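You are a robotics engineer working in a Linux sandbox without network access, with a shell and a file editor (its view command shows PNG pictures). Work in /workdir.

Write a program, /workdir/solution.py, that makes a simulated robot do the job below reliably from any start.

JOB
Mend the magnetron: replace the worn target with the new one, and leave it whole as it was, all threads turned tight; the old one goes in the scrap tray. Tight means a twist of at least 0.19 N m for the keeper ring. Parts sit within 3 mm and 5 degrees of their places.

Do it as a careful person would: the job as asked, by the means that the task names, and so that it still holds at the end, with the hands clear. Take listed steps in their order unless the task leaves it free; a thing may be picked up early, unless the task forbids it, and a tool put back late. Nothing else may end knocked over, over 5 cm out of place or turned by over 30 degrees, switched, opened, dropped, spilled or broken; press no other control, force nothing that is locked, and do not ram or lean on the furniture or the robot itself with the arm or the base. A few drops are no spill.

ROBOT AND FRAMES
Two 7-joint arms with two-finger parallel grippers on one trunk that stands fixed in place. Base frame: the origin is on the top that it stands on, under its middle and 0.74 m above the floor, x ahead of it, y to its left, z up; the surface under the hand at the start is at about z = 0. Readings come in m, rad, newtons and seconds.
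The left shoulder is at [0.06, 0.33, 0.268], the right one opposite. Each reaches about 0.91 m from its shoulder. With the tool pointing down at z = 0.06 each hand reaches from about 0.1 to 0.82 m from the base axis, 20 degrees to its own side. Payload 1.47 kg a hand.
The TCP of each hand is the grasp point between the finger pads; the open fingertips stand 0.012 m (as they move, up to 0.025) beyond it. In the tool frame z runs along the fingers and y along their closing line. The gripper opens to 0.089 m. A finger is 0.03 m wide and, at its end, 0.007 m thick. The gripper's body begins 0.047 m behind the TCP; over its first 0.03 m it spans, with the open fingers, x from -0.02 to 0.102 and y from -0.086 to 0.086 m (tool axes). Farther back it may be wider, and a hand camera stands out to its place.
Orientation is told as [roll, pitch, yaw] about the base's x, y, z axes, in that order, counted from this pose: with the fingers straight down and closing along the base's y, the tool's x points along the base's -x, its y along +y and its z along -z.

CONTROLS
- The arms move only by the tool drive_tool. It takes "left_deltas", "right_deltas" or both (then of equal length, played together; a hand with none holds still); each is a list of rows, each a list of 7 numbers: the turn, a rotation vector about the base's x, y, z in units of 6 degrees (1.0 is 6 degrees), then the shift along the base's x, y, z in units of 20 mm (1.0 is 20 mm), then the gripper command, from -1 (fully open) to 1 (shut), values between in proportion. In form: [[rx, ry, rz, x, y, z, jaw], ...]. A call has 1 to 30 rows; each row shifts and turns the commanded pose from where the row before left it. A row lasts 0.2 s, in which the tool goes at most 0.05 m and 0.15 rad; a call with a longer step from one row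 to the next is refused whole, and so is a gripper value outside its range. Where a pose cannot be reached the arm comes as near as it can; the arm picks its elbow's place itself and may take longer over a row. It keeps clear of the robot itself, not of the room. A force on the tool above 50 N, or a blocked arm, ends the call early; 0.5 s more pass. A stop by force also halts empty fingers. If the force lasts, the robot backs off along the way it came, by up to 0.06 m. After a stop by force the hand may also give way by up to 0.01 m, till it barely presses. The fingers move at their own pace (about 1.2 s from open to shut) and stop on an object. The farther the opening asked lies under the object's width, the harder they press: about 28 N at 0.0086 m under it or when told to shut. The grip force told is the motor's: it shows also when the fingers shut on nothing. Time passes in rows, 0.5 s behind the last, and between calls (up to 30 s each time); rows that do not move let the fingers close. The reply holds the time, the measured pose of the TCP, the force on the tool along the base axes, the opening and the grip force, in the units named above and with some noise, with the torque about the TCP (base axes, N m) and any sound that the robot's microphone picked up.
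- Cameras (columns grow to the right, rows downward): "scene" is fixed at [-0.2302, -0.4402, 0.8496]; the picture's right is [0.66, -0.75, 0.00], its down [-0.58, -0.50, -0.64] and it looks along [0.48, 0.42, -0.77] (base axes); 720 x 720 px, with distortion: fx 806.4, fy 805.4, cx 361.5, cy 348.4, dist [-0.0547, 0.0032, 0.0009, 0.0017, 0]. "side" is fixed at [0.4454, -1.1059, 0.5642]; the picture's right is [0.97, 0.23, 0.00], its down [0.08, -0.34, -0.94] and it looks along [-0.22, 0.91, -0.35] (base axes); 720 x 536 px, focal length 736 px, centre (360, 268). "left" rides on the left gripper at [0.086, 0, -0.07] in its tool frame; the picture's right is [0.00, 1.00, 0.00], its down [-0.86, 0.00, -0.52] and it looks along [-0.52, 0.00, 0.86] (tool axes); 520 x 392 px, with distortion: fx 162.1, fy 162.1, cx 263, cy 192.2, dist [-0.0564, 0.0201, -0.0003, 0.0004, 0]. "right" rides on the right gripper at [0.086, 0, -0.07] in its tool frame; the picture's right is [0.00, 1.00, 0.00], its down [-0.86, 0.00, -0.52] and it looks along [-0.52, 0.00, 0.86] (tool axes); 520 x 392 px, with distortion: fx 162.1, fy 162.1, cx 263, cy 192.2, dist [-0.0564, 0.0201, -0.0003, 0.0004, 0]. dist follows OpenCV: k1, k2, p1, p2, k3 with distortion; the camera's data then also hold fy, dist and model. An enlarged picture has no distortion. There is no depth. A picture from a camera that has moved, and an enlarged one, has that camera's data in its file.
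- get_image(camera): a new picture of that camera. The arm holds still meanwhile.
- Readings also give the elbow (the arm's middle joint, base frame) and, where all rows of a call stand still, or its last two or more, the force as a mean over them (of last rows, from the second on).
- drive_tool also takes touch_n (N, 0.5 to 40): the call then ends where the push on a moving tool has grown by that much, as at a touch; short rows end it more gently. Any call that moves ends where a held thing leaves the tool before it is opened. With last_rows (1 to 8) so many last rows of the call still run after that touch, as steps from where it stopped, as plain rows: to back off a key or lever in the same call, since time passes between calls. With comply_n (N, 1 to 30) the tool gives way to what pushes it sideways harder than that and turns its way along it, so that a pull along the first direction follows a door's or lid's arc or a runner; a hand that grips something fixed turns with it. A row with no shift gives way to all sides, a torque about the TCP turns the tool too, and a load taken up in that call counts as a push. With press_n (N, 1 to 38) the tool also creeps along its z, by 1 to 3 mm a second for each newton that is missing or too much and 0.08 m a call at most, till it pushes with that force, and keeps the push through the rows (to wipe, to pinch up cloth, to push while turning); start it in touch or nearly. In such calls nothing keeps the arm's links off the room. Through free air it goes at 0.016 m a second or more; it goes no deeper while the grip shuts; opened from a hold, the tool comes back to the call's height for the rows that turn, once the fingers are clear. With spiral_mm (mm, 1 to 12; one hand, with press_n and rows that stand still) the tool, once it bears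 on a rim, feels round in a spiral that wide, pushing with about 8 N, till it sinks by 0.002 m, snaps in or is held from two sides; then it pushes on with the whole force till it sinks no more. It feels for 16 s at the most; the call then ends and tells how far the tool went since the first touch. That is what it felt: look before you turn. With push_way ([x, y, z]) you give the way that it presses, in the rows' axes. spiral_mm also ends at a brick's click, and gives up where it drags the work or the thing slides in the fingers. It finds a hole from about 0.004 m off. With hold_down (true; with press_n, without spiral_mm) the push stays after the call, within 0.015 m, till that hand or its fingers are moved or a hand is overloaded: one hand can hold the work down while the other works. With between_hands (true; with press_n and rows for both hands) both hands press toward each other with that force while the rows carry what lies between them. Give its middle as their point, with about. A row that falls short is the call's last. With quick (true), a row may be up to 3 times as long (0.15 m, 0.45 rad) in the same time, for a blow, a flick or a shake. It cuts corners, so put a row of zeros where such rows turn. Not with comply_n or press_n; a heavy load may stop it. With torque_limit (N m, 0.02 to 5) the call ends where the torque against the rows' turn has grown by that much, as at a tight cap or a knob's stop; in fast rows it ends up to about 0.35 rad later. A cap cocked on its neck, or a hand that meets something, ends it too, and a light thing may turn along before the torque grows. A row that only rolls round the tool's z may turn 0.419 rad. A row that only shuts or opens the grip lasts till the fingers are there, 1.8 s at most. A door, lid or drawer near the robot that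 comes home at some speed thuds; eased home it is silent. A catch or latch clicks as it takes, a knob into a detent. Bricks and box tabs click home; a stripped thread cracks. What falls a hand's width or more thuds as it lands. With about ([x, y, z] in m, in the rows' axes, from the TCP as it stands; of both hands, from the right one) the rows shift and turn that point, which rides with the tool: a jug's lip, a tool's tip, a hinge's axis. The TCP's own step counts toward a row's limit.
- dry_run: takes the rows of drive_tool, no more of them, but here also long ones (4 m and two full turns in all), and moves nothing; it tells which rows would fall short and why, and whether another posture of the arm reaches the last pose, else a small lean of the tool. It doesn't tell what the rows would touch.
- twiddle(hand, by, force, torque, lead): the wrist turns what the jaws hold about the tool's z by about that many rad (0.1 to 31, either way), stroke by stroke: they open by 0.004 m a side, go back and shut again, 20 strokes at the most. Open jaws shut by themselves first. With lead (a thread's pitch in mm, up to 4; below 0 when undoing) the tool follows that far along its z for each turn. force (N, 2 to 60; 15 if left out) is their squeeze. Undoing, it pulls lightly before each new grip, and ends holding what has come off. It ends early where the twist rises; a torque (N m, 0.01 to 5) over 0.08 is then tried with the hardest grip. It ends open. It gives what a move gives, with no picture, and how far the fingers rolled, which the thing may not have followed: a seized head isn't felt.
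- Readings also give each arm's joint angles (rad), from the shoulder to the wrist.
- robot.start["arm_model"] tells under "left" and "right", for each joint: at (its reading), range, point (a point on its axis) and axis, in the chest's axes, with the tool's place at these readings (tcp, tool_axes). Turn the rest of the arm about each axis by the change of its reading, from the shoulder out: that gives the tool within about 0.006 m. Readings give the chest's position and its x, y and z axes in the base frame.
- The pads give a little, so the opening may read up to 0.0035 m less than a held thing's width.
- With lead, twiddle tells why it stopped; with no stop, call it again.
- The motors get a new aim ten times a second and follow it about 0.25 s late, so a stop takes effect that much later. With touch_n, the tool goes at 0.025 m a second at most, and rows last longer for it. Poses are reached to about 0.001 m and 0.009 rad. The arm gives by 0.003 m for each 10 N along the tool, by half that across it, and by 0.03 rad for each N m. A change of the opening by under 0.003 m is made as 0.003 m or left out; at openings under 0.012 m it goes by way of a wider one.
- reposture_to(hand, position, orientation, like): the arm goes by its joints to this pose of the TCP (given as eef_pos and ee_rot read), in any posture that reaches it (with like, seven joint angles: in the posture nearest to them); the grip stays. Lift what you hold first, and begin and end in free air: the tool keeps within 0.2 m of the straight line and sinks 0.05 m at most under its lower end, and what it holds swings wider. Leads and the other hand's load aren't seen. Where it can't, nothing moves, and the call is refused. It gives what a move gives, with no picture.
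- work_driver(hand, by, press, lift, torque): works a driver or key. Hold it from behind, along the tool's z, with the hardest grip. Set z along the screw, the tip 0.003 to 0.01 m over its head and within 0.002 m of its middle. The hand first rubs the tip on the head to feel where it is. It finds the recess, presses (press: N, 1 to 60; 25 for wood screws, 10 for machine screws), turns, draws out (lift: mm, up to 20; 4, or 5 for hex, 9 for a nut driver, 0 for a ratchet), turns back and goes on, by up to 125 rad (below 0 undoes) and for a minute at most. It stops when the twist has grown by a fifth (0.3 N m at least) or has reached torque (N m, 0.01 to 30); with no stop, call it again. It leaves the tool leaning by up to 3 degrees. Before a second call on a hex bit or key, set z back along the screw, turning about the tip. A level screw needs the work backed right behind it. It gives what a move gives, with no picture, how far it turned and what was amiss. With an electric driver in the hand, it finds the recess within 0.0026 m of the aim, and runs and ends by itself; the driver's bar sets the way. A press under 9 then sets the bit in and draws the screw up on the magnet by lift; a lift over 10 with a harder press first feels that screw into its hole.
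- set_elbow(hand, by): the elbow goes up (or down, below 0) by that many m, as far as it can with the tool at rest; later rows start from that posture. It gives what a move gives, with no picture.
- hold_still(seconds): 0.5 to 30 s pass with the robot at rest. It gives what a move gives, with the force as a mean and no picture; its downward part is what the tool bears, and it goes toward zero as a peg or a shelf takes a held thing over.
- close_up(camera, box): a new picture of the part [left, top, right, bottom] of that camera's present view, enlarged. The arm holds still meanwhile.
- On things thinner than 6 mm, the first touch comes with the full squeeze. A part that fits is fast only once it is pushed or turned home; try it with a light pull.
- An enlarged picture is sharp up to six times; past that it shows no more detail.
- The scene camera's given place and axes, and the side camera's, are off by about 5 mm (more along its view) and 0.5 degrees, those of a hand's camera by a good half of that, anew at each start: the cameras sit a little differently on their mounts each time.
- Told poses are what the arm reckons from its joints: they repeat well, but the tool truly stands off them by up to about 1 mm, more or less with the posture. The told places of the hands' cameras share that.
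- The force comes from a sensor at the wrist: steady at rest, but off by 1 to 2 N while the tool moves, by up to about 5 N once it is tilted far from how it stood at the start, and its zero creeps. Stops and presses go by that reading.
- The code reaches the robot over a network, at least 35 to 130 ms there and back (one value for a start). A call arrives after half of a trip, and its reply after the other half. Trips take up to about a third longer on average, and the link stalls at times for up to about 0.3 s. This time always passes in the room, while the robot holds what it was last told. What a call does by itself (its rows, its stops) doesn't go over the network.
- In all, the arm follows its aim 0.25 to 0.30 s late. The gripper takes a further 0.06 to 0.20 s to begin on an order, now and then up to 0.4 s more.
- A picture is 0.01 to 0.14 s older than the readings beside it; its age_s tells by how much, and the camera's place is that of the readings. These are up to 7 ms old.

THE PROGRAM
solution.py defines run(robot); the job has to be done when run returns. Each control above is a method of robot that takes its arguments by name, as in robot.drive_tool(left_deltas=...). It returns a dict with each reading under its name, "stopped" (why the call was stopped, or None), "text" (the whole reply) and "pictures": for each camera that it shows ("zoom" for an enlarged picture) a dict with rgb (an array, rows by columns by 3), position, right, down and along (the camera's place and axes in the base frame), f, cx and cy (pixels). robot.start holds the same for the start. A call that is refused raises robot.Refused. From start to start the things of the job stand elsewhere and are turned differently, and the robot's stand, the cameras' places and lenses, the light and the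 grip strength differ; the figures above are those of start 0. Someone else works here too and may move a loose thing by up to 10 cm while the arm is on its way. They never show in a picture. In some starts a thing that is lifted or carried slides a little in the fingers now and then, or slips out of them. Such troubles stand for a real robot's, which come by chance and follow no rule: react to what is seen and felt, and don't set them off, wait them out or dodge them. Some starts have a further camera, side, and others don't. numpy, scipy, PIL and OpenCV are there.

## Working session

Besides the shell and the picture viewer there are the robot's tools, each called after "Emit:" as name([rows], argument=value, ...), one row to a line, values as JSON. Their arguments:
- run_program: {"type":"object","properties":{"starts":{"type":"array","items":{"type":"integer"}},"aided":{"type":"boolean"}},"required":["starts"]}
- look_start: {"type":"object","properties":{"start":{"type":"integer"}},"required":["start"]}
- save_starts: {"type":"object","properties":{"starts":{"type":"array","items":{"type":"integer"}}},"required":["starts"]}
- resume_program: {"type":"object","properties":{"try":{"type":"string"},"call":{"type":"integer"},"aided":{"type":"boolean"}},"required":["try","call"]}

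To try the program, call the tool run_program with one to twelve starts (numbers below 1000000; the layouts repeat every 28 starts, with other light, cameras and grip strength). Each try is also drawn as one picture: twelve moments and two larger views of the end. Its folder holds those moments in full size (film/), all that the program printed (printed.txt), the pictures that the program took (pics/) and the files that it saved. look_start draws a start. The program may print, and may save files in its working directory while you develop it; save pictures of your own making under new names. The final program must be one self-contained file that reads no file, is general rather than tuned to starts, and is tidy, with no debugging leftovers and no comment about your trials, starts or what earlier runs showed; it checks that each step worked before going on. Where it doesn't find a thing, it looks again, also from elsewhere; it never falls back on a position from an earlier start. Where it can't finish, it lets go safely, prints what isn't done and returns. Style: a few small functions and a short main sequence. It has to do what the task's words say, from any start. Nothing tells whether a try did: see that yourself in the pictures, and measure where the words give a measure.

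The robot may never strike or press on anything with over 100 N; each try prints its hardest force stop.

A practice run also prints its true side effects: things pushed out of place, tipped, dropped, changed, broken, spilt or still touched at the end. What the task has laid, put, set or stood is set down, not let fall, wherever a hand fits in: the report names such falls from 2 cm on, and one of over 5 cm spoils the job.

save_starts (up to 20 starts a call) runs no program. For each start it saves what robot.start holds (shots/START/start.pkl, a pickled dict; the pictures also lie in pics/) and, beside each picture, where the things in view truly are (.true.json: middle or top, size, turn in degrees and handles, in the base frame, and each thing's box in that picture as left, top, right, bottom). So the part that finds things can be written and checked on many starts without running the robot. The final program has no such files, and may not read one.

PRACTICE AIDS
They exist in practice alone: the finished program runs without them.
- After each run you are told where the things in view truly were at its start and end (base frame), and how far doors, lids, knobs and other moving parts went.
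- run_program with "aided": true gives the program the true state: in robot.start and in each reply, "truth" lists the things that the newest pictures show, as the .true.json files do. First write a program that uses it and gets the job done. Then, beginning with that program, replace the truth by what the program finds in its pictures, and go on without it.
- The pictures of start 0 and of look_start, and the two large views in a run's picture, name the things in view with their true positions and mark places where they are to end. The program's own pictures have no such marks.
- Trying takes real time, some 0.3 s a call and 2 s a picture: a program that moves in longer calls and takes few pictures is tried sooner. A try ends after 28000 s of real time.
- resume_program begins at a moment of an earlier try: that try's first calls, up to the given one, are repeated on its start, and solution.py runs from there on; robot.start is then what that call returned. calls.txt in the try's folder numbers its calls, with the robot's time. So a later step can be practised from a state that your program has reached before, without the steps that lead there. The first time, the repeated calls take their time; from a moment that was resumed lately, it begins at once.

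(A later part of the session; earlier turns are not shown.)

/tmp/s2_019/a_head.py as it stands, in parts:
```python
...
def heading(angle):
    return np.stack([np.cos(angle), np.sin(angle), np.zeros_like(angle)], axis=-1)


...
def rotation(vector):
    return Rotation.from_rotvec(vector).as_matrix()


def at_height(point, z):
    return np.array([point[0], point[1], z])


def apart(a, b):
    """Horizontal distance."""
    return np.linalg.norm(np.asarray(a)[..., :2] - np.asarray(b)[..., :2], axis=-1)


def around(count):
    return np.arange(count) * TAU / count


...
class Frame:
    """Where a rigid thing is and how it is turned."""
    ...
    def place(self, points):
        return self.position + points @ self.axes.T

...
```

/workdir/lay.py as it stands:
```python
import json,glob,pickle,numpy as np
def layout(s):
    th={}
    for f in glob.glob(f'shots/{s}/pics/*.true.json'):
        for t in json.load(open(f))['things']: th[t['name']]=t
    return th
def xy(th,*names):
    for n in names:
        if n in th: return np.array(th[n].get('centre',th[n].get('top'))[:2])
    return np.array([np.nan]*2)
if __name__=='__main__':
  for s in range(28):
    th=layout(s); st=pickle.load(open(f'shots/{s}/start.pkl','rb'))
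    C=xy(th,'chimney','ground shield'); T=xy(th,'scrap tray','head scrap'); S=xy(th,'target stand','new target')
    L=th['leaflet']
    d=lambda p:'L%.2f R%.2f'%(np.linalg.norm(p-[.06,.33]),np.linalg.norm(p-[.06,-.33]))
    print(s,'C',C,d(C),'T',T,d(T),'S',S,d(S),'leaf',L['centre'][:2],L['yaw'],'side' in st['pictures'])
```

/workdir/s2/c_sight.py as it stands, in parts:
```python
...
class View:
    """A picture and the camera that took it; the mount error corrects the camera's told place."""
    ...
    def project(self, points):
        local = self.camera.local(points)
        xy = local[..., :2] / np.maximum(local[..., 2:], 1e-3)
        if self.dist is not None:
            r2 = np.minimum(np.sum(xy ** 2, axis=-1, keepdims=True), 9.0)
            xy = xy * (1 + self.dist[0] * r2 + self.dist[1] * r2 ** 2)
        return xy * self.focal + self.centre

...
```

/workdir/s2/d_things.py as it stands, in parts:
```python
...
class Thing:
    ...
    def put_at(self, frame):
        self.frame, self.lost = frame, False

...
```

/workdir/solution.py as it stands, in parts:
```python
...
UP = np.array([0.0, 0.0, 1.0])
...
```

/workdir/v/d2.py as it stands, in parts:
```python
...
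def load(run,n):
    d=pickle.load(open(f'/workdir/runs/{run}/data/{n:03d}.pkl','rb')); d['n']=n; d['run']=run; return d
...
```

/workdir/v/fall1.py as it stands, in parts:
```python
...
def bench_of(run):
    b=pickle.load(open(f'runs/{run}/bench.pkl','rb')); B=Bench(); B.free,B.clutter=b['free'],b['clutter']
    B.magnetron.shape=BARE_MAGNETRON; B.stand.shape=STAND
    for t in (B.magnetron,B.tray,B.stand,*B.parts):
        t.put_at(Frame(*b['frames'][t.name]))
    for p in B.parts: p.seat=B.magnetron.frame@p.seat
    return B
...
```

```bash
cd /workdir && cat ed.py v/fall1.py v/crop.py && ls runs | tail -30
```

```text
def sub(path, old, new, count=1):
    s=open('/workdir/s2/'+path).read()
    assert s.count(old)>=1, (path, old)
    assert count!=1 or s.count(old)==1, (path, old, s.count(old))
    open('/workdir/s2/'+path,'w').write(s.replace(old,new))
import os; os.environ['MODS']='a_head b_shapes c_sight d_things e_bench'
from d2 import *
import time
def bench_of(run):
    b=pickle.load(open(f'runs/{run}/bench.pkl','rb')); B=Bench(); B.free,B.clutter=b['free'],b['clutter']
    B.magnetron.shape=BARE_MAGNETRON; B.stand.shape=STAND
    for t in (B.magnetron,B.tray,B.stand,*B.parts):
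        t.put_at(Frame(*b['frames'][t.name]))
    for p in B.parts: p.seat=B.magnetron.frame@p.seat
    return B
def fm(f): return f"{np.round(1000*f.position,1)} ax {np.round(f.axes[:,2],2)}"
def V(run,*ns): return [View(d['picture'],d['mount_error']) for d in (load(run,n) for n in ns)]
if __name__=='__main__':
    run='018_start21'; B=bench_of(run); sh,ch,S=B.parts[:3]
    sh.put_at(Frame(np.array([.301,-.247,0]),rotation(UP*1.47))); ch.put_at(Frame(np.array([.22,-.17,0]))); S.lost=True
    views=V(run,29,30,31); cells=apart(GRID,np.array([.127,-.096]))<0.14
    for o in B.rivals(S): cells&=apart(GRID,o.centre)>0.7*o.radius
    alone=signed_distance(B.relief(S).covered)>S.radius/2
    for region in (cells&alone,cells&~alone&(B.clutter==0)):
        t0=time.time(); F,sc=resting_frames(S,views,GRID[region],CELL,B.relief(S,False))
        for k in best_few(np.array([f.place(S.middle) for f in F]),sc,3,0.02): print(np.round(1000*F[k].place(S.middle)),fm(F[k]),round(sc[k],2))
        print(time.time()-t0)
    views=V(run,34,35); t0=time.time()
    spots=np.array([.175,-.195,0])+lattice(steps(0.015,0.0025),steps(0.015,0.0025))
    F,sc=resting_frames(S,views,spots,0.0025,B.relief(S,False))
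    for k in np.argsort(-sc)[:6]:
        f,s=measure(S,F[k],views); print(round(sc[k],2),fm(F[k]),'->',fm(f),np.round(1000*f.place(S.middle),1),round(s,2))
    print(time.time()-t0)
# crop.py name size run:pic ...   crops round the true place of the named thing ('-' = per item: run:pic:name)
import sys,pickle,numpy as np,cv2
ns={}
exec(''.join(open(f'/workdir/s2/{n}').read() for n in ['a_head.py','b_shapes.py','c_sight.py']),ns)
globals().update(ns)
size=int(sys.argv[1]); ncol=int(sys.argv[2]); ims=[]
for a in sys.argv[3:]:
    run,n,xyz=a.split(':'); p=np.array([float(v) for v in xyz.split(',')])
    d=pickle.load(open(f'/workdir/runs/{run}/data/{int(n):03d}.pkl','rb')); v=View(d['picture'],d['mount_error'])
    c=v.project(p); r=0.07*v.focal[0]/np.linalg.norm(p-v.camera.position); k=size/(2*r)
    im=cv2.warpAffine(v.rgb.astype(np.uint8)[...,::-1].copy(),np.array([[k,0,size/2-k*c[0]],[0,k,size/2-k*c[1]]]),(size,size),flags=cv2.INTER_CUBIC)
    cv2.putText(im,f'{run[4:]}:{n}',(4,14),0,0.5,(0,255,255)); ims.append(im)
while len(ims)%ncol: ims.append(0*ims[0])
cv2.imwrite('/workdir/my/t.png',np.vstack([np.hstack(ims[k:k+ncol]) for k in range(0,len(ims),ncol)]))
019_start18
019_start21
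019_start23
019_start4
020_start16
021_start16
022_start16
022_start19
022_start2
022_start20
022_start21
022_start22
022_start24
022_start25
022_start26
022_start27
022_start4
022_start7
023_start28
023_start32
023_start33
023_start35
023_start37
023_start39
023_start44
023_start46
023_start48
023_start50
023_start51
023_start53
```

```bash
cd /workdir && cat v/d2.py && cat > v/bolt.py <<'E'
from fall1 import *
run='022_start4'; B=bench_of(run); M=B.magnetron.frame
import re
log=open(f'runs/{run}/log.txt').read()
ns=[5,6,7]
d=load(run,8); me=d['mount_error']
ims=[]
for n in ns:
    d=load(run,n); v=View(d['picture'],me); print(d['tag'],v.rgb.shape)
    for x,y in product((-54,54),(-79,79)):
        p=M.place(np.array([x,y,10])/1000); c=v.project(p); r=0.016*v.focal[0]/np.linalg.norm(p-v.camera.position); k=260/(2*r)
        im=cv2.warpAffine(v.rgb.astype(np.uint8)[...,::-1].copy(),np.array([[k,0,130-k*c[0]],[0,k,130-k*c[1]]]),(260,260),flags=cv2.INTER_CUBIC)
        for z,col in ((8,(0,255,0)),(10,(0,0,255)),(13,(255,0,0))):
            for q in v.project(M.place(np.array([x,y,z])/1000+0.004*heading(around(16)))):
                cv2.circle(im,tuple(int(a) for a in (q-c)*k+130),1,col,-1)
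        ims.append(im)
cv2.imwrite('my/t.png',np.vstack([np.hstack(ims[k:k+4]) for k in (0,4,8)]))
E
python v/bolt.py
```

```text
import glob,pickle,sys,json,os
sys.path.insert(0,'/workdir'); os.chdir('/workdir')
for _f in os.environ.get('MODS','a_head b_shapes c_sight').split(): exec(compile(open(f'/workdir/s2/{_f}.py').read(),_f,'exec'))
import lay
np.set_printoptions(suppress=True,linewidth=170)
RUNS=['012_start1','013_start5','013_start2','013_start8']+[f'016_start{s}' for s in (0,2,5,6,7,8,9,21,23,26)]
def load(run,n):
    d=pickle.load(open(f'/workdir/runs/{run}/data/{n:03d}.pkl','rb')); d['n']=n; d['run']=run; return d
def loadall(run): return [load(run,int(f[-7:-4])) for f in sorted(glob.glob(f'/workdir/runs/{run}/data/*.pkl'))]
def tru(d,name):
    for t in d['truth'] or []:
        if t['name']==name: return t
def centre_of(run): return np.append(lay.xy(lay.layout(int(run.split('start')[1]) % 28), 'chimney', 'ground shield'), 0)
def draw(view,pts,scale=1,col=(255,0,0),im=None):
    if im is None:
        im=np.clip(view.rgb,0,255).astype(np.uint8).copy()
        if scale!=1: im=cv2.resize(im,None,fx=scale,fy=scale,interpolation=cv2.INTER_CUBIC if scale>1 else cv2.INTER_AREA)
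    for q in view.project(np.reshape(pts,(-1,3))):
        q=(q+0.5)*scale-0.5
        if np.all(abs(q)<5000): cv2.circle(im,(int(round(q[0])),int(round(q[1]))),1 if scale>1 else 0,col,-1)
    return im
def label(im,t): cv2.putText(im,t,(3,14),0,0.45,(255,255,0),1); return im
def save(ims,nc,name='my/t.png'):
    ims=list(ims)
    while len(ims)%nc: ims.append(ims[0]*0)
    cv2.imwrite(name,np.vstack([np.hstack(ims[i:i+nc]) for i in range(0,len(ims),nc)])[...,::-1])
def ortho(v,c,half,res):
    g=np.arange(-half,half,res); P=np.stack(np.meshgrid(c[0]-g,c[1]-g,[c[2]],indexing='ij'),-1)[:,:,0]
    return sample(v.rgb,v.project(P)).astype(np.uint8)
survey find magnetron calibrate (392, 520, 3)
survey find magnetron calibrate (392, 520, 3)
survey find magnetron calibrate (392, 520, 3)
```

View /workdir/my/t.png

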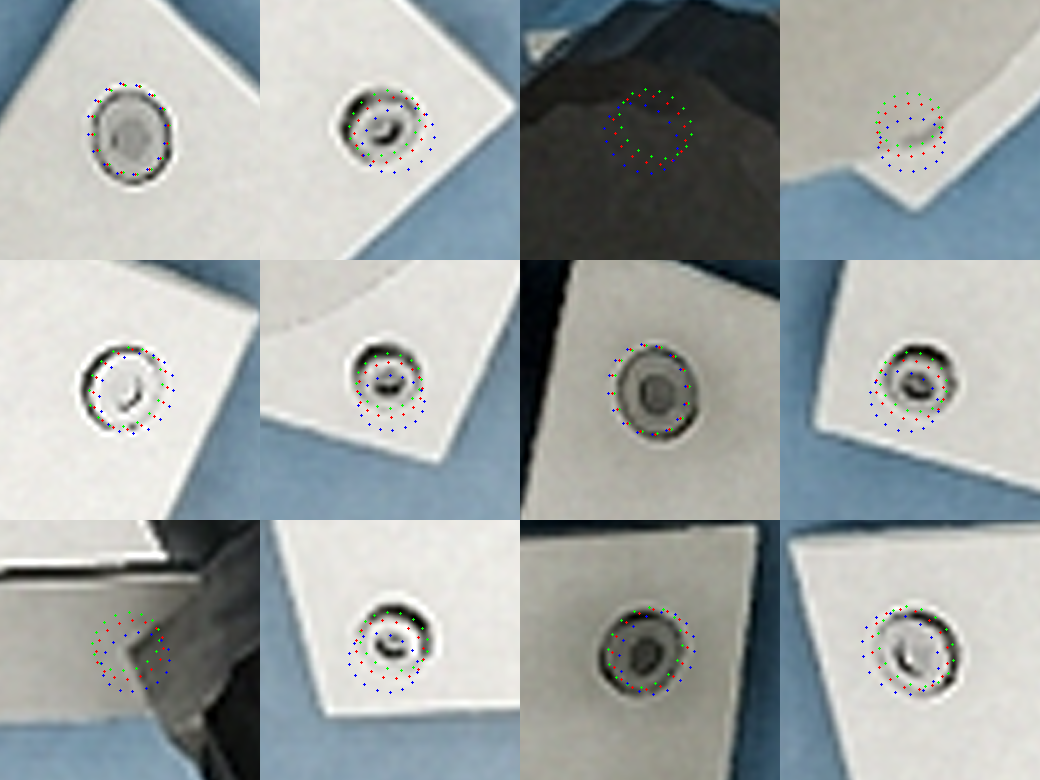

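```bash
cd /workdir && grep -n "INJECT\|^!!" runs/023_start33/log.txt | head -30; n=$(grep -n "did not get round" runs/023_start33/log.txt | head -1 | cut -d: -f1); sed -n "$((n-28)),$((n+2))p" runs/023_start33/log.txt | cut -c1-260; python - <<'E'
import pickle,numpy as np
b=pickle.load(open('/workdir/runs/023_start33/bench.pkl','rb')); p,a=b['frames']['magnetron']; print(p, np.degrees(np.arctan2(a[1,0],a[0,0])))
E
```

```text
110:!! INJECT shutter 0 12
112:!! put Mishap it slipped out of the fingers
113:!! park Mishap it slipped out of the fingers
114:!! take_off Mishap it slipped out of the fingers
513:!! INJECT new target 4 11
515:!! put Mishap it slipped out of the fingers
516:!! fit Mishap it slipped out of the fingers
592:!! close_on Mishap the fingers did not get round it
593:!! pick Mishap the fingers did not get round it
594:!! fit Mishap the fingers did not get round it
611:!! close_on Mishap the fingers did not get round it
612:!! pick Mishap the fingers did not get round it
613:!! fit Mishap the fingers did not get round it
630:!! close_on Mishap the fingers did not get round it
631:!! pick Mishap the fingers did not get round it
632:!! fit Mishap the fingers did not get round it
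648:!! close_on Mishap the fingers did not get round it
649:!! pick Mishap the fingers did not get round it
650:!! fit Mishap the fingers did not get round it
665:!! close_on Mishap the fingers did not get round it
666:!! pick Mishap the fingers did not get round it
667:!! fit Mishap the fingers did not get round it
680:!! close_on Mishap the fingers did not get round it
681:!! pick Mishap the fingers did not get round it
682:!! fit Mishap the fingers did not get round it
695:!! close_on Mishap the fingers did not get round it
696:!! pick Mishap the fingers did not get round it
697:!! fit Mishap the fingers did not get round it
measure new target: [336.1 171.7 36.1] tilt 90.0 turn 0.0 s=0.23 d=(-2.3 -3.3 -9.1) | true [0.292, 0.148, 0.011] z[0.008, 0.014] yaw -123.0 tilt 0
measure new target: [329.8 171.8 35.9] tilt 90.3 turn -1.8 s=0.28 d=(0.6 1.8 -9.2) | true [0.292, 0.148, 0.011] z[0.008, 0.014] yaw -123.0 tilt 0
measure new target: [325.7 171.2 42.5] tilt 90.0 turn 0.0 s=0.19 d=(-1.1 -0.4 -2.6) | true [0.292, 0.148, 0.011] z[0.008, 0.014] yaw -123.0 tilt 0
-> examine None mount [-1.8 -0.3  9.3  7.4 -3.9 -1.8]
== fit new target > pick > approach > find new target > examine [274.1 126.8 19.1] tilt 90.0 turn 0.0
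   #358 517.9 drive 7 p=[0.275, 0.1293, 0.1572] r=[-0.002, 0.0, -2.995] F=[-0.1, -0.1, 0.0] T=[0.01, 0.0, 0.01] w=0.0885 g=0.1  
   #359 518.9 set_e  p=[0.2751, 0.1295, 0.1571] r=[-0.002, -0.002, -2.993] F=[-0.1, -0.1, 0.3] T=[0.0, -0.01, 0.01] w=0.0885 g=0.2 hand=left by=0.3 left hand out of reach, approached as far as the arm can: row 1
chose cost 0.17 strain 0.02 of 143 at [0.275  0.13   0.1291] yaw 3.29 lean [0. 0. 0.]
   #360 pic 60
   #362 522.8 drive 15 p=[0.2751, 0.1296, 0.1293] r=[-0.002, -0.003, 1.49] F=[-0.2, -0.1, 0.4] T=[0.01, -0.03, 0.01] w=0.0885 g=0.1  
chose cost 0.00 strain 0.02 of 143 at [0.275  0.13   0.1291] yaw 1.49 lean [0. 0. 0.]
   #363 pic 61
measure new target: [275.3 129.7 20.2] tilt 90.0 turn 0.0 s=0.17 d=(1.2 3.0 1.0) | true [0.292, 0.148, 0.011] z[0.008, 0.014] yaw -123.0 tilt 0
measure new target: [256.3 141.4 22.3] tilt 90.0 turn 0.0 s=0.27 d=(-3.7 -2.0 3.1) | true [0.292, 0.148, 0.011] z[0.008, 0.014] yaw -123.0 tilt 0
measure new target: [292.3 149.0 7.9] tilt 0.9 turn -0.2 s=0.61 d=(3.4 4.6 -4.2) | true [0.292, 0.148, 0.011] z[0.008, 0.014] yaw -123.0 tilt 0
measure new target: [292.3 152.5 6.1] tilt 45.8 turn 0.0 s=0.38 d=(2.3 5.1 -7.4) | true [0.292, 0.148, 0.011] z[0.008, 0.014] yaw -123.0 tilt 0
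measure new target: [257.9 135.4 22.1] tilt 90.0 turn 0.0 s=0.21 d=(-2.1 -1.3 3.0) | true [0.292, 0.148, 0.011] z[0.008, 0.014] yaw -123.0 tilt 0
measure new target: [293.1 152.2 5.7] tilt 45.8 turn 0.0 s=0.37 d=(2.3 4.9 -7.7) | true [0.292, 0.148, 0.011] z[0.008, 0.014] yaw -123.0 tilt 0
measure new target: [291.3 149.0 7.9] tilt 32.3 turn -1.8 s=0.37 d=(2.2 1.8 -7.5) | true [0.292, 0.148, 0.011] z[0.008, 0.014] yaw -123.0 tilt 0
-> examine [292.3 149.0 7.9] tilt 0.9 turn -0.2 mount [-1.8 -0.3  9.3  7.4 -3.9 -1.8]
   #365 527.9 drive 10 p=[0.2956, 0.1461, 0.0865] r=[-0.005, 0.077, 2.438] F=[-0.2, -0.2, 0.3] T=[0.02, -0.02, 0.01] w=0.0495 g=0.0  
chose cost 0.41 strain 0.00 of 128 at [0.2957 0.1459 0.0297] yaw 2.44 lean [0.   0.08 0.  ] [4.014 0.08  0.006]
   #366 pic 62
measure new target: [292.0 148.9 7.6] tilt 0.9 turn -0.2 s=0.68 d=(-0.3 -0.1 -0.2) | true [0.292, 0.148, 0.011] z[0.008, 0.014] yaw -123.0 tilt 0
== fit new target > pick > close_on
   #367 528.9 drive 1 p=[0.2956, 0.146, 0.0866] r=[-0.005, 0.077, 2.438] F=[-0.2, -0.3, 0.2] T=[0.04, -0.02, 0.01] w=0.0495 g=0.0  
   #368 532.5 drive 14 p=[0.2959, 0.1457, 0.0364] r=[-0.004, 0.077, 2.438] F=[-0.4, -0.2, 1.1] T=[0.04, -0.01, 0.0] w=0.0495 g=0.0 touch_n=4 stopped in row 14 (left hand): the force on the tool changed by as much as was asked; the commanded pose now lies on th
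   #369 533.9 drive 4 p=[0.2957, 0.1458, 0.0667] r=[-0.005, 0.079, 2.438] F=[-0.2, -0.2, 0.0] T=[0.02, -0.02, 0.0] w=0.0495 g=0.1  
!! close_on Mishap the fingers did not get round it
!! pick Mishap the fingers did not get round it
!! fit Mishap the fingers did not get round it
[0.25988048 0.23064382 0.        ] 0.10613424304772336
```

```bash
cd /workdir && python v/crop.py 340 3 023_start33:57:0.292,0.148,0.011 023_start33:60:0.292,0.148,0.011 023_start33:61:0.292,0.148,0.011 023_start33:62:0.292,0.148,0.011 023_start33:63:0.292,0.148,0.011 023_start33:64:0.292,0.148,0.011; sed -n 596,700p runs/023_start33/log.txt | grep "chose\|touch_n\|measure" | cut -c1-200
```

```text
chose cost 0.50 strain 0.01 of 127 at [0.2963 0.1471 0.0295] yaw 2.79 lean [ 0.01  0.08 -0.  ] [4.363 0.08  0.006]
measure new target: [291.6 149.2 7.1] tilt 0.9 turn -0.2 s=0.71 d=(-0.4 0.3 -0.5) | true [0.292, 0.148, 0.011] z[0.008, 0.014] yaw -123.0 tilt 0
   #378 543.0 drive 9 p=[0.2962, 0.148, 0.0363] r=[-0.012, 0.077, 2.789] F=[-0.4, -0.4, 0.9] T=[0.07, 0.0, 0.02] w=0.0495 g=0.0 touch_n=4 stopped in row 9 (left hand): the force on the tool changed by
chose cost 0.65 strain 0.01 of 106 at [0.2958 0.1474 0.0295] yaw 2.79 lean [ 0.01  0.08 -0.  ] [4.363 0.08  0.006]
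measure new target: [292.3 148.8 8.0] tilt 0.9 turn -0.2 s=0.75 d=(0.7 -0.4 0.8) | true [0.292, 0.148, 0.011] z[0.008, 0.014] yaw -123.0 tilt 0
   #388 553.4 drive 9 p=[0.2963, 0.1478, 0.0362] r=[-0.003, 0.075, 2.789] F=[-0.3, -0.3, 0.6] T=[0.04, -0.03, 0.0] w=0.0495 g=0.0 touch_n=4 stopped in row 9 (left hand): the force on the tool changed 
chose cost 0.48 strain 0.00 of 133 at [0.2956 0.1458 0.0298] yaw 2.44 lean [0.01 0.08 0.  ] [4.014 0.08  0.006]
measure new target: [292.1 148.8 7.8] tilt 0.9 turn -0.2 s=0.72 d=(-0.2 0.0 -0.2) | true [0.292, 0.148, 0.011] z[0.008, 0.014] yaw -123.0 tilt 0
   #397 562.9 drive 7 p=[0.2954, 0.1459, 0.0363] r=[-0.003, 0.075, 2.442] F=[-0.1, -0.3, 0.9] T=[0.05, 0.0, 0.0] w=0.0495 g=0.1 touch_n=4 stopped in row 7 (left hand): the force on the tool changed by
chose cost 0.48 strain 0.01 of 129 at [0.2963 0.1473 0.0297] yaw 2.79 lean [-0.    0.08 -0.  ] [4.363 0.08  0.006]
measure new target: [291.9 148.7 7.8] tilt 0.9 turn -0.2 s=0.73 d=(-0.3 -0.1 0.1) | true [0.292, 0.148, 0.011] z[0.008, 0.014] yaw -123.0 tilt 0
   #405 571.7 drive 9 p=[0.296, 0.147, 0.0362] r=[-0.004, 0.073, 2.782] F=[0.0, 0.2, 1.9] T=[0.02, 0.06, 0.01] w=0.0495 g=0.1 touch_n=4 stopped in row 9 (left hand): the force on the tool changed by a
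chose cost 0.50 strain 0.01 of 129 at [0.2961 0.1472 0.0297] yaw 2.79 lean [-0.    0.08 -0.  ] [4.363 0.08  0.006]
measure new target: [292.2 148.5 7.9] tilt 0.9 turn -0.2 s=0.68 d=(0.3 -0.2 0.1) | true [0.292, 0.148, 0.011] z[0.008, 0.014] yaw -123.0 tilt 0
   #411 578.0 drive 9 p=[0.297, 0.1466, 0.0366] r=[0.005, 0.079, 2.791] F=[0.6, -0.5, 1.3] T=[0.09, 0.11, 0.0] w=0.0495 g=0.1 touch_n=4 stopped in row 9 (left hand): the force on the tool changed by a
chose cost 0.49 strain 0.01 of 138 at [0.2964 0.147  0.0298] yaw 2.79 lean [-0.    0.08 -0.  ] [4.363 0.08  0.006]
measure new target: [292.1 148.6 7.9] tilt 0.9 turn -0.2 s=0.68 d=(-0.0 0.1 -0.1) | true [0.292, 0.148, 0.011] z[0.008, 0.014] yaw -123.0 tilt 0
   #417 584.3 drive 9 p=[0.2974, 0.1467, 0.0366] r=[0.004, 0.079, 2.791] F=[0.2, -0.3, 2.3] T=[0.06, 0.1, 0.0] w=0.0495 g=0.0 touch_n=4 stopped in row 9 (left hand): the force on the tool changed by a
```

View /workdir/my/t.png

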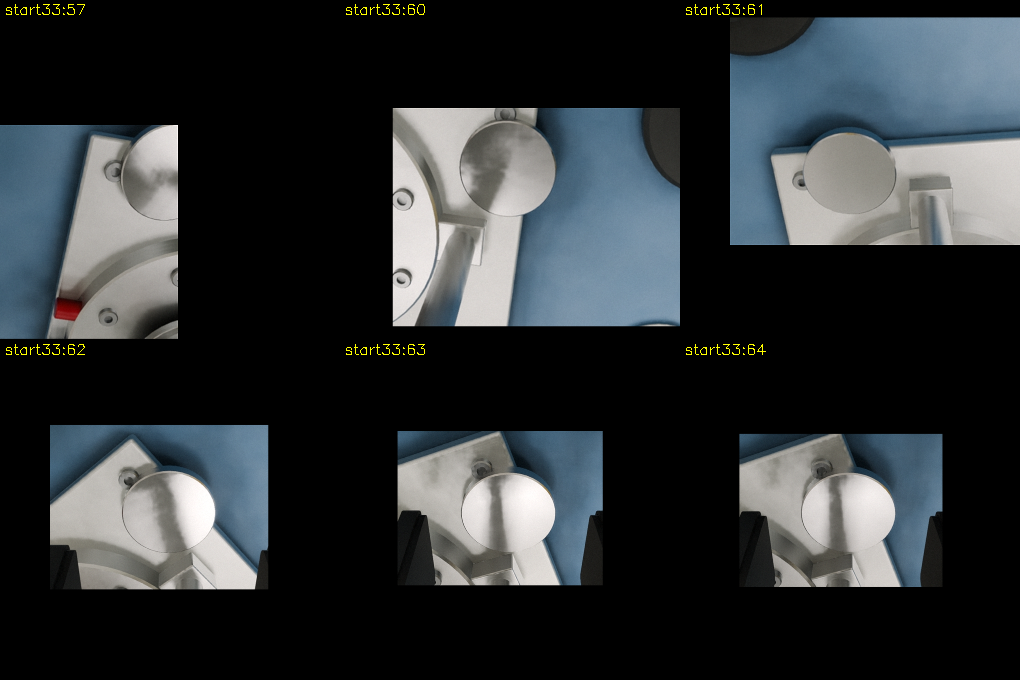

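```bash
cd /workdir && python - <<'E'
import pickle,glob
d=pickle.load(open('runs/023_start37/data/020.pkl','rb')); print(d['tag']); [print(t) for t in d['truth']]
E
grep -c "> find [a-z ]*$" runs/0{17,18,19,22,23}_*/log.txt | grep -v ":[0-3]$"
```

```text
take_off chimney pick approach find chimney
{'name': 'new target', 'centre': [0.132, -0.033, 0.029], 'size': [0.038, 0.038, 0.006], 'yaw': -85.0, 'tilt': 0, 'foot_top_z': [0.026, 0.032]}
{'name': 'chimney', 'centre': [0.26, 0.052, 0.025], 'size': [0.052, 0.052, 0.024], 'yaw': -106.0, 'tilt': 19, 'foot_top_z': [0.003, 0.046]}
{'name': 'keeper ring', 'centre': [0.26, 0.13, 0.062], 'size': [0.051, 0.051, 0.015], 'yaw': -90.0, 'tilt': 0, 'foot_top_z': [0.055, 0.07]}
{'name': 'ground shield', 'centre': [0.26, 0.13, 0.057], 'size': [0.059, 0.059, 0.05], 'yaw': -90.0, 'tilt': 0, 'foot_top_z': [0.032, 0.082]}
{'name': 'shutter', 'centre': [0.26, -0.061, 0.015], 'size': [0.107, 0.056, 0.03], 'yaw': -90.0, 'tilt': 0, 'foot_top_z': [0.0, 0.03]}
{'name': 'worn target', 'centre': [0.26, 0.13, 0.063], 'size': [0.038, 0.038, 0.006], 'yaw': -90.0, 'tilt': 0, 'foot_top_z': [0.06, 0.066]}
{'name': 'head scrap', 'top': [0.265, 0.33, 0.004], 'size': [0.114, 0.114], 'yaw': -90.0}
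{'name': 'target stand', 'centre': [0.132, -0.033, 0.013], 'size': [0.06, 0.06, 0.026], 'yaw': -85.0, 'tilt': 0, 'foot_top_z': [0.0, 0.026]}
{'name': 'leaflet', 'centre': [0.528, 0.098, 0.133], 'size': [0.42, 0.193, 0.265], 'yaw': -85.0, 'tilt': 0, 'foot_top_z': [0.0, 0.265]}
{'name': 'scrap tray', 'centre': [0.265, 0.33, 0.013], 'size': [0.12, 0.12, 0.025], 'yaw': -90.0, 'tilt': 0, 'foot_top_z': [0.0, 0.025]}
runs/017_start9/log.txt:4
runs/018_start21/log.txt:11
runs/018_start8/log.txt:4
runs/019_start12/log.txt:5
runs/019_start15/log.txt:4
runs/019_start18/log.txt:5
runs/019_start4/log.txt:4
runs/022_start19/log.txt:4
runs/022_start20/log.txt:4
runs/022_start4/log.txt:4
runs/023_start28/log.txt:4
runs/023_start32/log.txt:11
runs/023_start33/log.txt:5
runs/023_start35/log.txt:6
runs/023_start37/log.txt:4
runs/023_start39/log.txt:6
runs/023_start44/log.txt:6
runs/023_start46/log.txt:6
runs/023_start48/log.txt:4
runs/023_start50/log.txt:6
runs/023_start51/log.txt:5
runs/023_start53/log.txt:4
```

```bash
cd /workdir && cat > v/cases.py <<'E'
from fall1 import *
import re
NAMES=['shutter','chimney','ground shield','keeper ring','worn target','new target']
def cases(runs):
    for run in runs:
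        if not os.path.exists(f'runs/{run}/bench.pkl'): continue
        lines=open(f'runs/{run}/log.txt').read().split('\n'); D=None
        for i,l in enumerate(lines):
            m=re.search(r'^==.*> find ('+'|'.join(NAMES)+')$',l)
            if not m: continue
            pics=[];ats=[];tag=l
            for k in lines[i+1:]:
                if k.startswith('=='): tag=k
                if k.startswith('->'): tag=l
                if k.startswith('==') and 'find' not in k or k.startswith('cands'): break
                if tag==l and ' pic ' in k: pics.append(int(k.split()[-1]))
                if tag==l and k.startswith('chose'): ats.append([float(v) for v in re.search(r'at \[(.*?)\]',k).group(1).split()])
            if len(pics)!=3: continue
            truth={}
            for n in range(1,pics[-1]+1):
                for t in load(run,n)['truth'] or []: truth[t['name']]=t
            yield dict(run=run,name=m.group(1),pics=pics,point=np.median(ats[-3:],axis=0),truth=truth)
def setup(c):
    B=bench_of(c['run']); part=None
    for p in B.parts:
        t=c['truth'][p.name]
        if p.name==c['name']: part=p; p.lost=True; continue
        ctr=np.array(t['centre']); ax=rotation(UP*np.radians(t['yaw']+180)) if not p.round else np.eye(3)
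        f=Frame(at_height(ctr-ax@p.middle,t['foot_top_z'][0]),ax)
        p.put_at(p.seat if np.linalg.norm(f.position-p.seat.position)<0.008 else f)
    return B,part,np.array(c['truth'][c['name']]['centre'])
if __name__=='__main__':
    C=list(cases(sorted(os.path.basename(r) for r in glob.glob('runs/0*_start*') if int(r[5:8])>=18)))
    pickle.dump(C,open('my/cases.pkl','wb'))
    for i,c in enumerate(C): t=c['truth'][c['name']]; print(i,c['run'],c['name'],c['pics'],np.round(c['point'],3),t['centre'],t['tilt'],t['foot_top_z'], 'dist',round(float(apart(c['point'],t['centre'])),3))
E
python v/cases.py
```

```text
0 018_start21 shutter [14, 15, 16] [ 0.305 -0.205  0.21 ] [0.287, -0.188, 0.015] 0 [0.0, 0.03] dist 0.025
1 018_start21 ground shield [29, 30, 31] [ 0.127 -0.096  0.21 ] [0.17, -0.194, 0.029] 90 [-0.006, 0.064] dist 0.107
2 018_start8 ground shield [48, 49, 50] [ 0.195 -0.23   0.21 ] [0.129, -0.222, 0.025] 0 [0.0, 0.05] dist 0.067
3 019_start12 keeper ring [43, 44, 45] [0.205 0.023 0.21 ] [0.123, -0.015, 0.008] 180 [0.0, 0.015] dist 0.09
4 019_start12 keeper ring [49, 50, 51] [ 0.122 -0.016  0.21 ] [0.11, -0.095, 0.008] 180 [0.0, 0.015] dist 0.08
5 019_start15 shutter [61, 62, 63] [0.215 0.04  0.21 ] [0.219, 0.039, 0.015] 0 [0.0, 0.03] dist 0.004
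6 019_start18 keeper ring [26, 27, 28] [ 0.296 -0.06   0.21 ] [0.21, -0.12, 0.086] 0 [0.079, 0.094] dist 0.105
7 019_start18 keeper ring [35, 36, 37] [ 0.325 -0.04   0.21 ] [0.335, -0.037, 0.026] 90 [-0.011, 0.062] dist 0.011
8 022_start19 shutter [14, 15, 16] [0.26  0.003 0.21 ] [0.278, 0.036, 0.015] 0 [0.0, 0.03] dist 0.038
9 022_start20 ground shield [49, 50, 51] [ 0.301 -0.065  0.21 ] [0.361, -0.086, 0.025] 0 [0.0, 0.05] dist 0.064
10 022_start4 shutter [61, 62, 63] [ 0.05  -0.155  0.21 ] [0.052, -0.161, 0.015] 0 [0.0, 0.03] dist 0.006
11 023_start28 shutter [14, 15, 16] [ 0.213 -0.19   0.21 ] [0.317, -0.096, 0.022] 90 [-0.018, 0.062] dist 0.14
12 023_start32 keeper ring [26, 27, 28] [ 0.243 -0.072  0.21 ] [0.21, -0.12, 0.065] 0 [0.058, 0.073] dist 0.058
13 023_start32 worn target [47, 48, 49] [0.215 0.043 0.21 ] [0.209, -0.003, 0.019] 90 [-0.006, 0.045] dist 0.046
14 023_start32 worn target [53, 54, 55] [0.246 0.139 0.21 ] [0.209, -0.003, 0.019] 90 [-0.006, 0.045] dist 0.147
15 023_start32 worn target [59, 60, 61] [0.278 0.088 0.21 ] [0.209, -0.003, 0.019] 90 [-0.006, 0.045] dist 0.114
16 023_start32 worn target [81, 82, 83] [0.238 0.139 0.21 ] [0.209, -0.003, 0.019] 90 [-0.006, 0.045] dist 0.145
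17 023_start32 worn target [89, 90, 91] [0.274 0.078 0.21 ] [0.209, -0.003, 0.019] 90 [-0.006, 0.045] dist 0.104
18 023_start32 worn target [115, 116, 117] [0.207 0.137 0.21 ] [0.209, -0.003, 0.019] 90 [-0.006, 0.045] dist 0.14
19 023_start32 worn target [125, 126, 127] [0.272 0.058 0.21 ] [0.209, -0.003, 0.019] 90 [-0.006, 0.045] dist 0.087
20 023_start33 shutter [16, 17, 18] [0.246 0.173 0.21 ] [0.261, 0.205, 0.116] 2 [0.099, 0.133] dist 0.035
21 023_start33 new target [53, 54, 55] [0.277 0.186 0.21 ] [0.292, 0.148, 0.011] 0 [0.008, 0.014] dist 0.041
22 023_start35 keeper ring [48, 49, 50] [ 0.21 -0.12  0.21] [0.302, -0.026, 0.008] 0 [0.0, 0.015] dist 0.132
23 023_start35 ground shield [61, 62, 63] [0.455 0.095 0.21 ] [0.507, 0.113, 0.025] 0 [0.0, 0.05] dist 0.055
24 023_start37 chimney [18, 19, 20] [0.224 0.016 0.21 ] [0.26, 0.052, 0.025] 19 [0.003, 0.046] dist 0.051
25 023_start39 shutter [14, 15, 16] [ 0.225 -0.26   0.21 ] [0.227, -0.215, 0.015] 0 [0.0, 0.03] dist 0.045
26 023_start39 ground shield [29, 30, 31] [0.287 0.05  0.21 ] [0.315, 0.084, 0.025] 180 [0.0, 0.05] dist 0.043
27 023_start39 chimney [73, 74, 75] [0.345 0.06  0.21 ] [0.37, 0.067, 0.012] 0 [0.0, 0.024] dist 0.026
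28 023_start44 keeper ring [43, 44, 45] [ 0.226 -0.068  0.21 ] [0.249, 0.004, 0.008] 0 [0.0, 0.015] dist 0.076
29 023_start44 chimney [66, 67, 68] [ 0.17  -0.144  0.21 ] [0.202, -0.107, 0.026] 16 [0.005, 0.048] dist 0.049
30 023_start44 shutter [83, 84, 85] [0.325 0.024 0.21 ] [0.381, 0.048, 0.015] 0 [0.0, 0.03] dist 0.061
31 023_start46 shutter [14, 15, 16] [ 0.325 -0.122  0.21 ] [0.289, -0.143, 0.021] 8 [-0.002, 0.044] dist 0.041
32 023_start46 new target [51, 52, 53] [ 0.246 -0.161  0.21 ] [0.195, -0.238, 0.003] 180 [0.0, 0.006] dist 0.093
33 023_start46 new target [58, 59, 60] [ 0.216 -0.202  0.21 ] [0.196, -0.236, 0.003] 180 [0.0, 0.006] dist 0.039
34 023_start48 chimney [18, 19, 20] [0.195 0.06  0.21 ] [0.338, 0.106, 0.026] 90 [-0.011, 0.062] dist 0.15
35 023_start50 ground shield [22, 23, 24] [0.283 0.01  0.21 ] [0.274, 0.058, 0.025] 0 [0.0, 0.05] dist 0.049
36 023_start51 chimney [18, 19, 20] [0.279 0.056 0.21 ] [0.312, 0.067, 0.012] 180 [0.0, 0.024] dist 0.035
37 023_start51 ground shield [29, 30, 31] [ 0.266 -0.02   0.21 ] [0.21, -0.02, 0.058] 0 [0.033, 0.083] dist 0.056
38 023_start53 chimney [18, 19, 20] [ 0.208 -0.022  0.21 ] [0.248, -0.072, 0.014] 176 [0.0, 0.028] dist 0.064
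```

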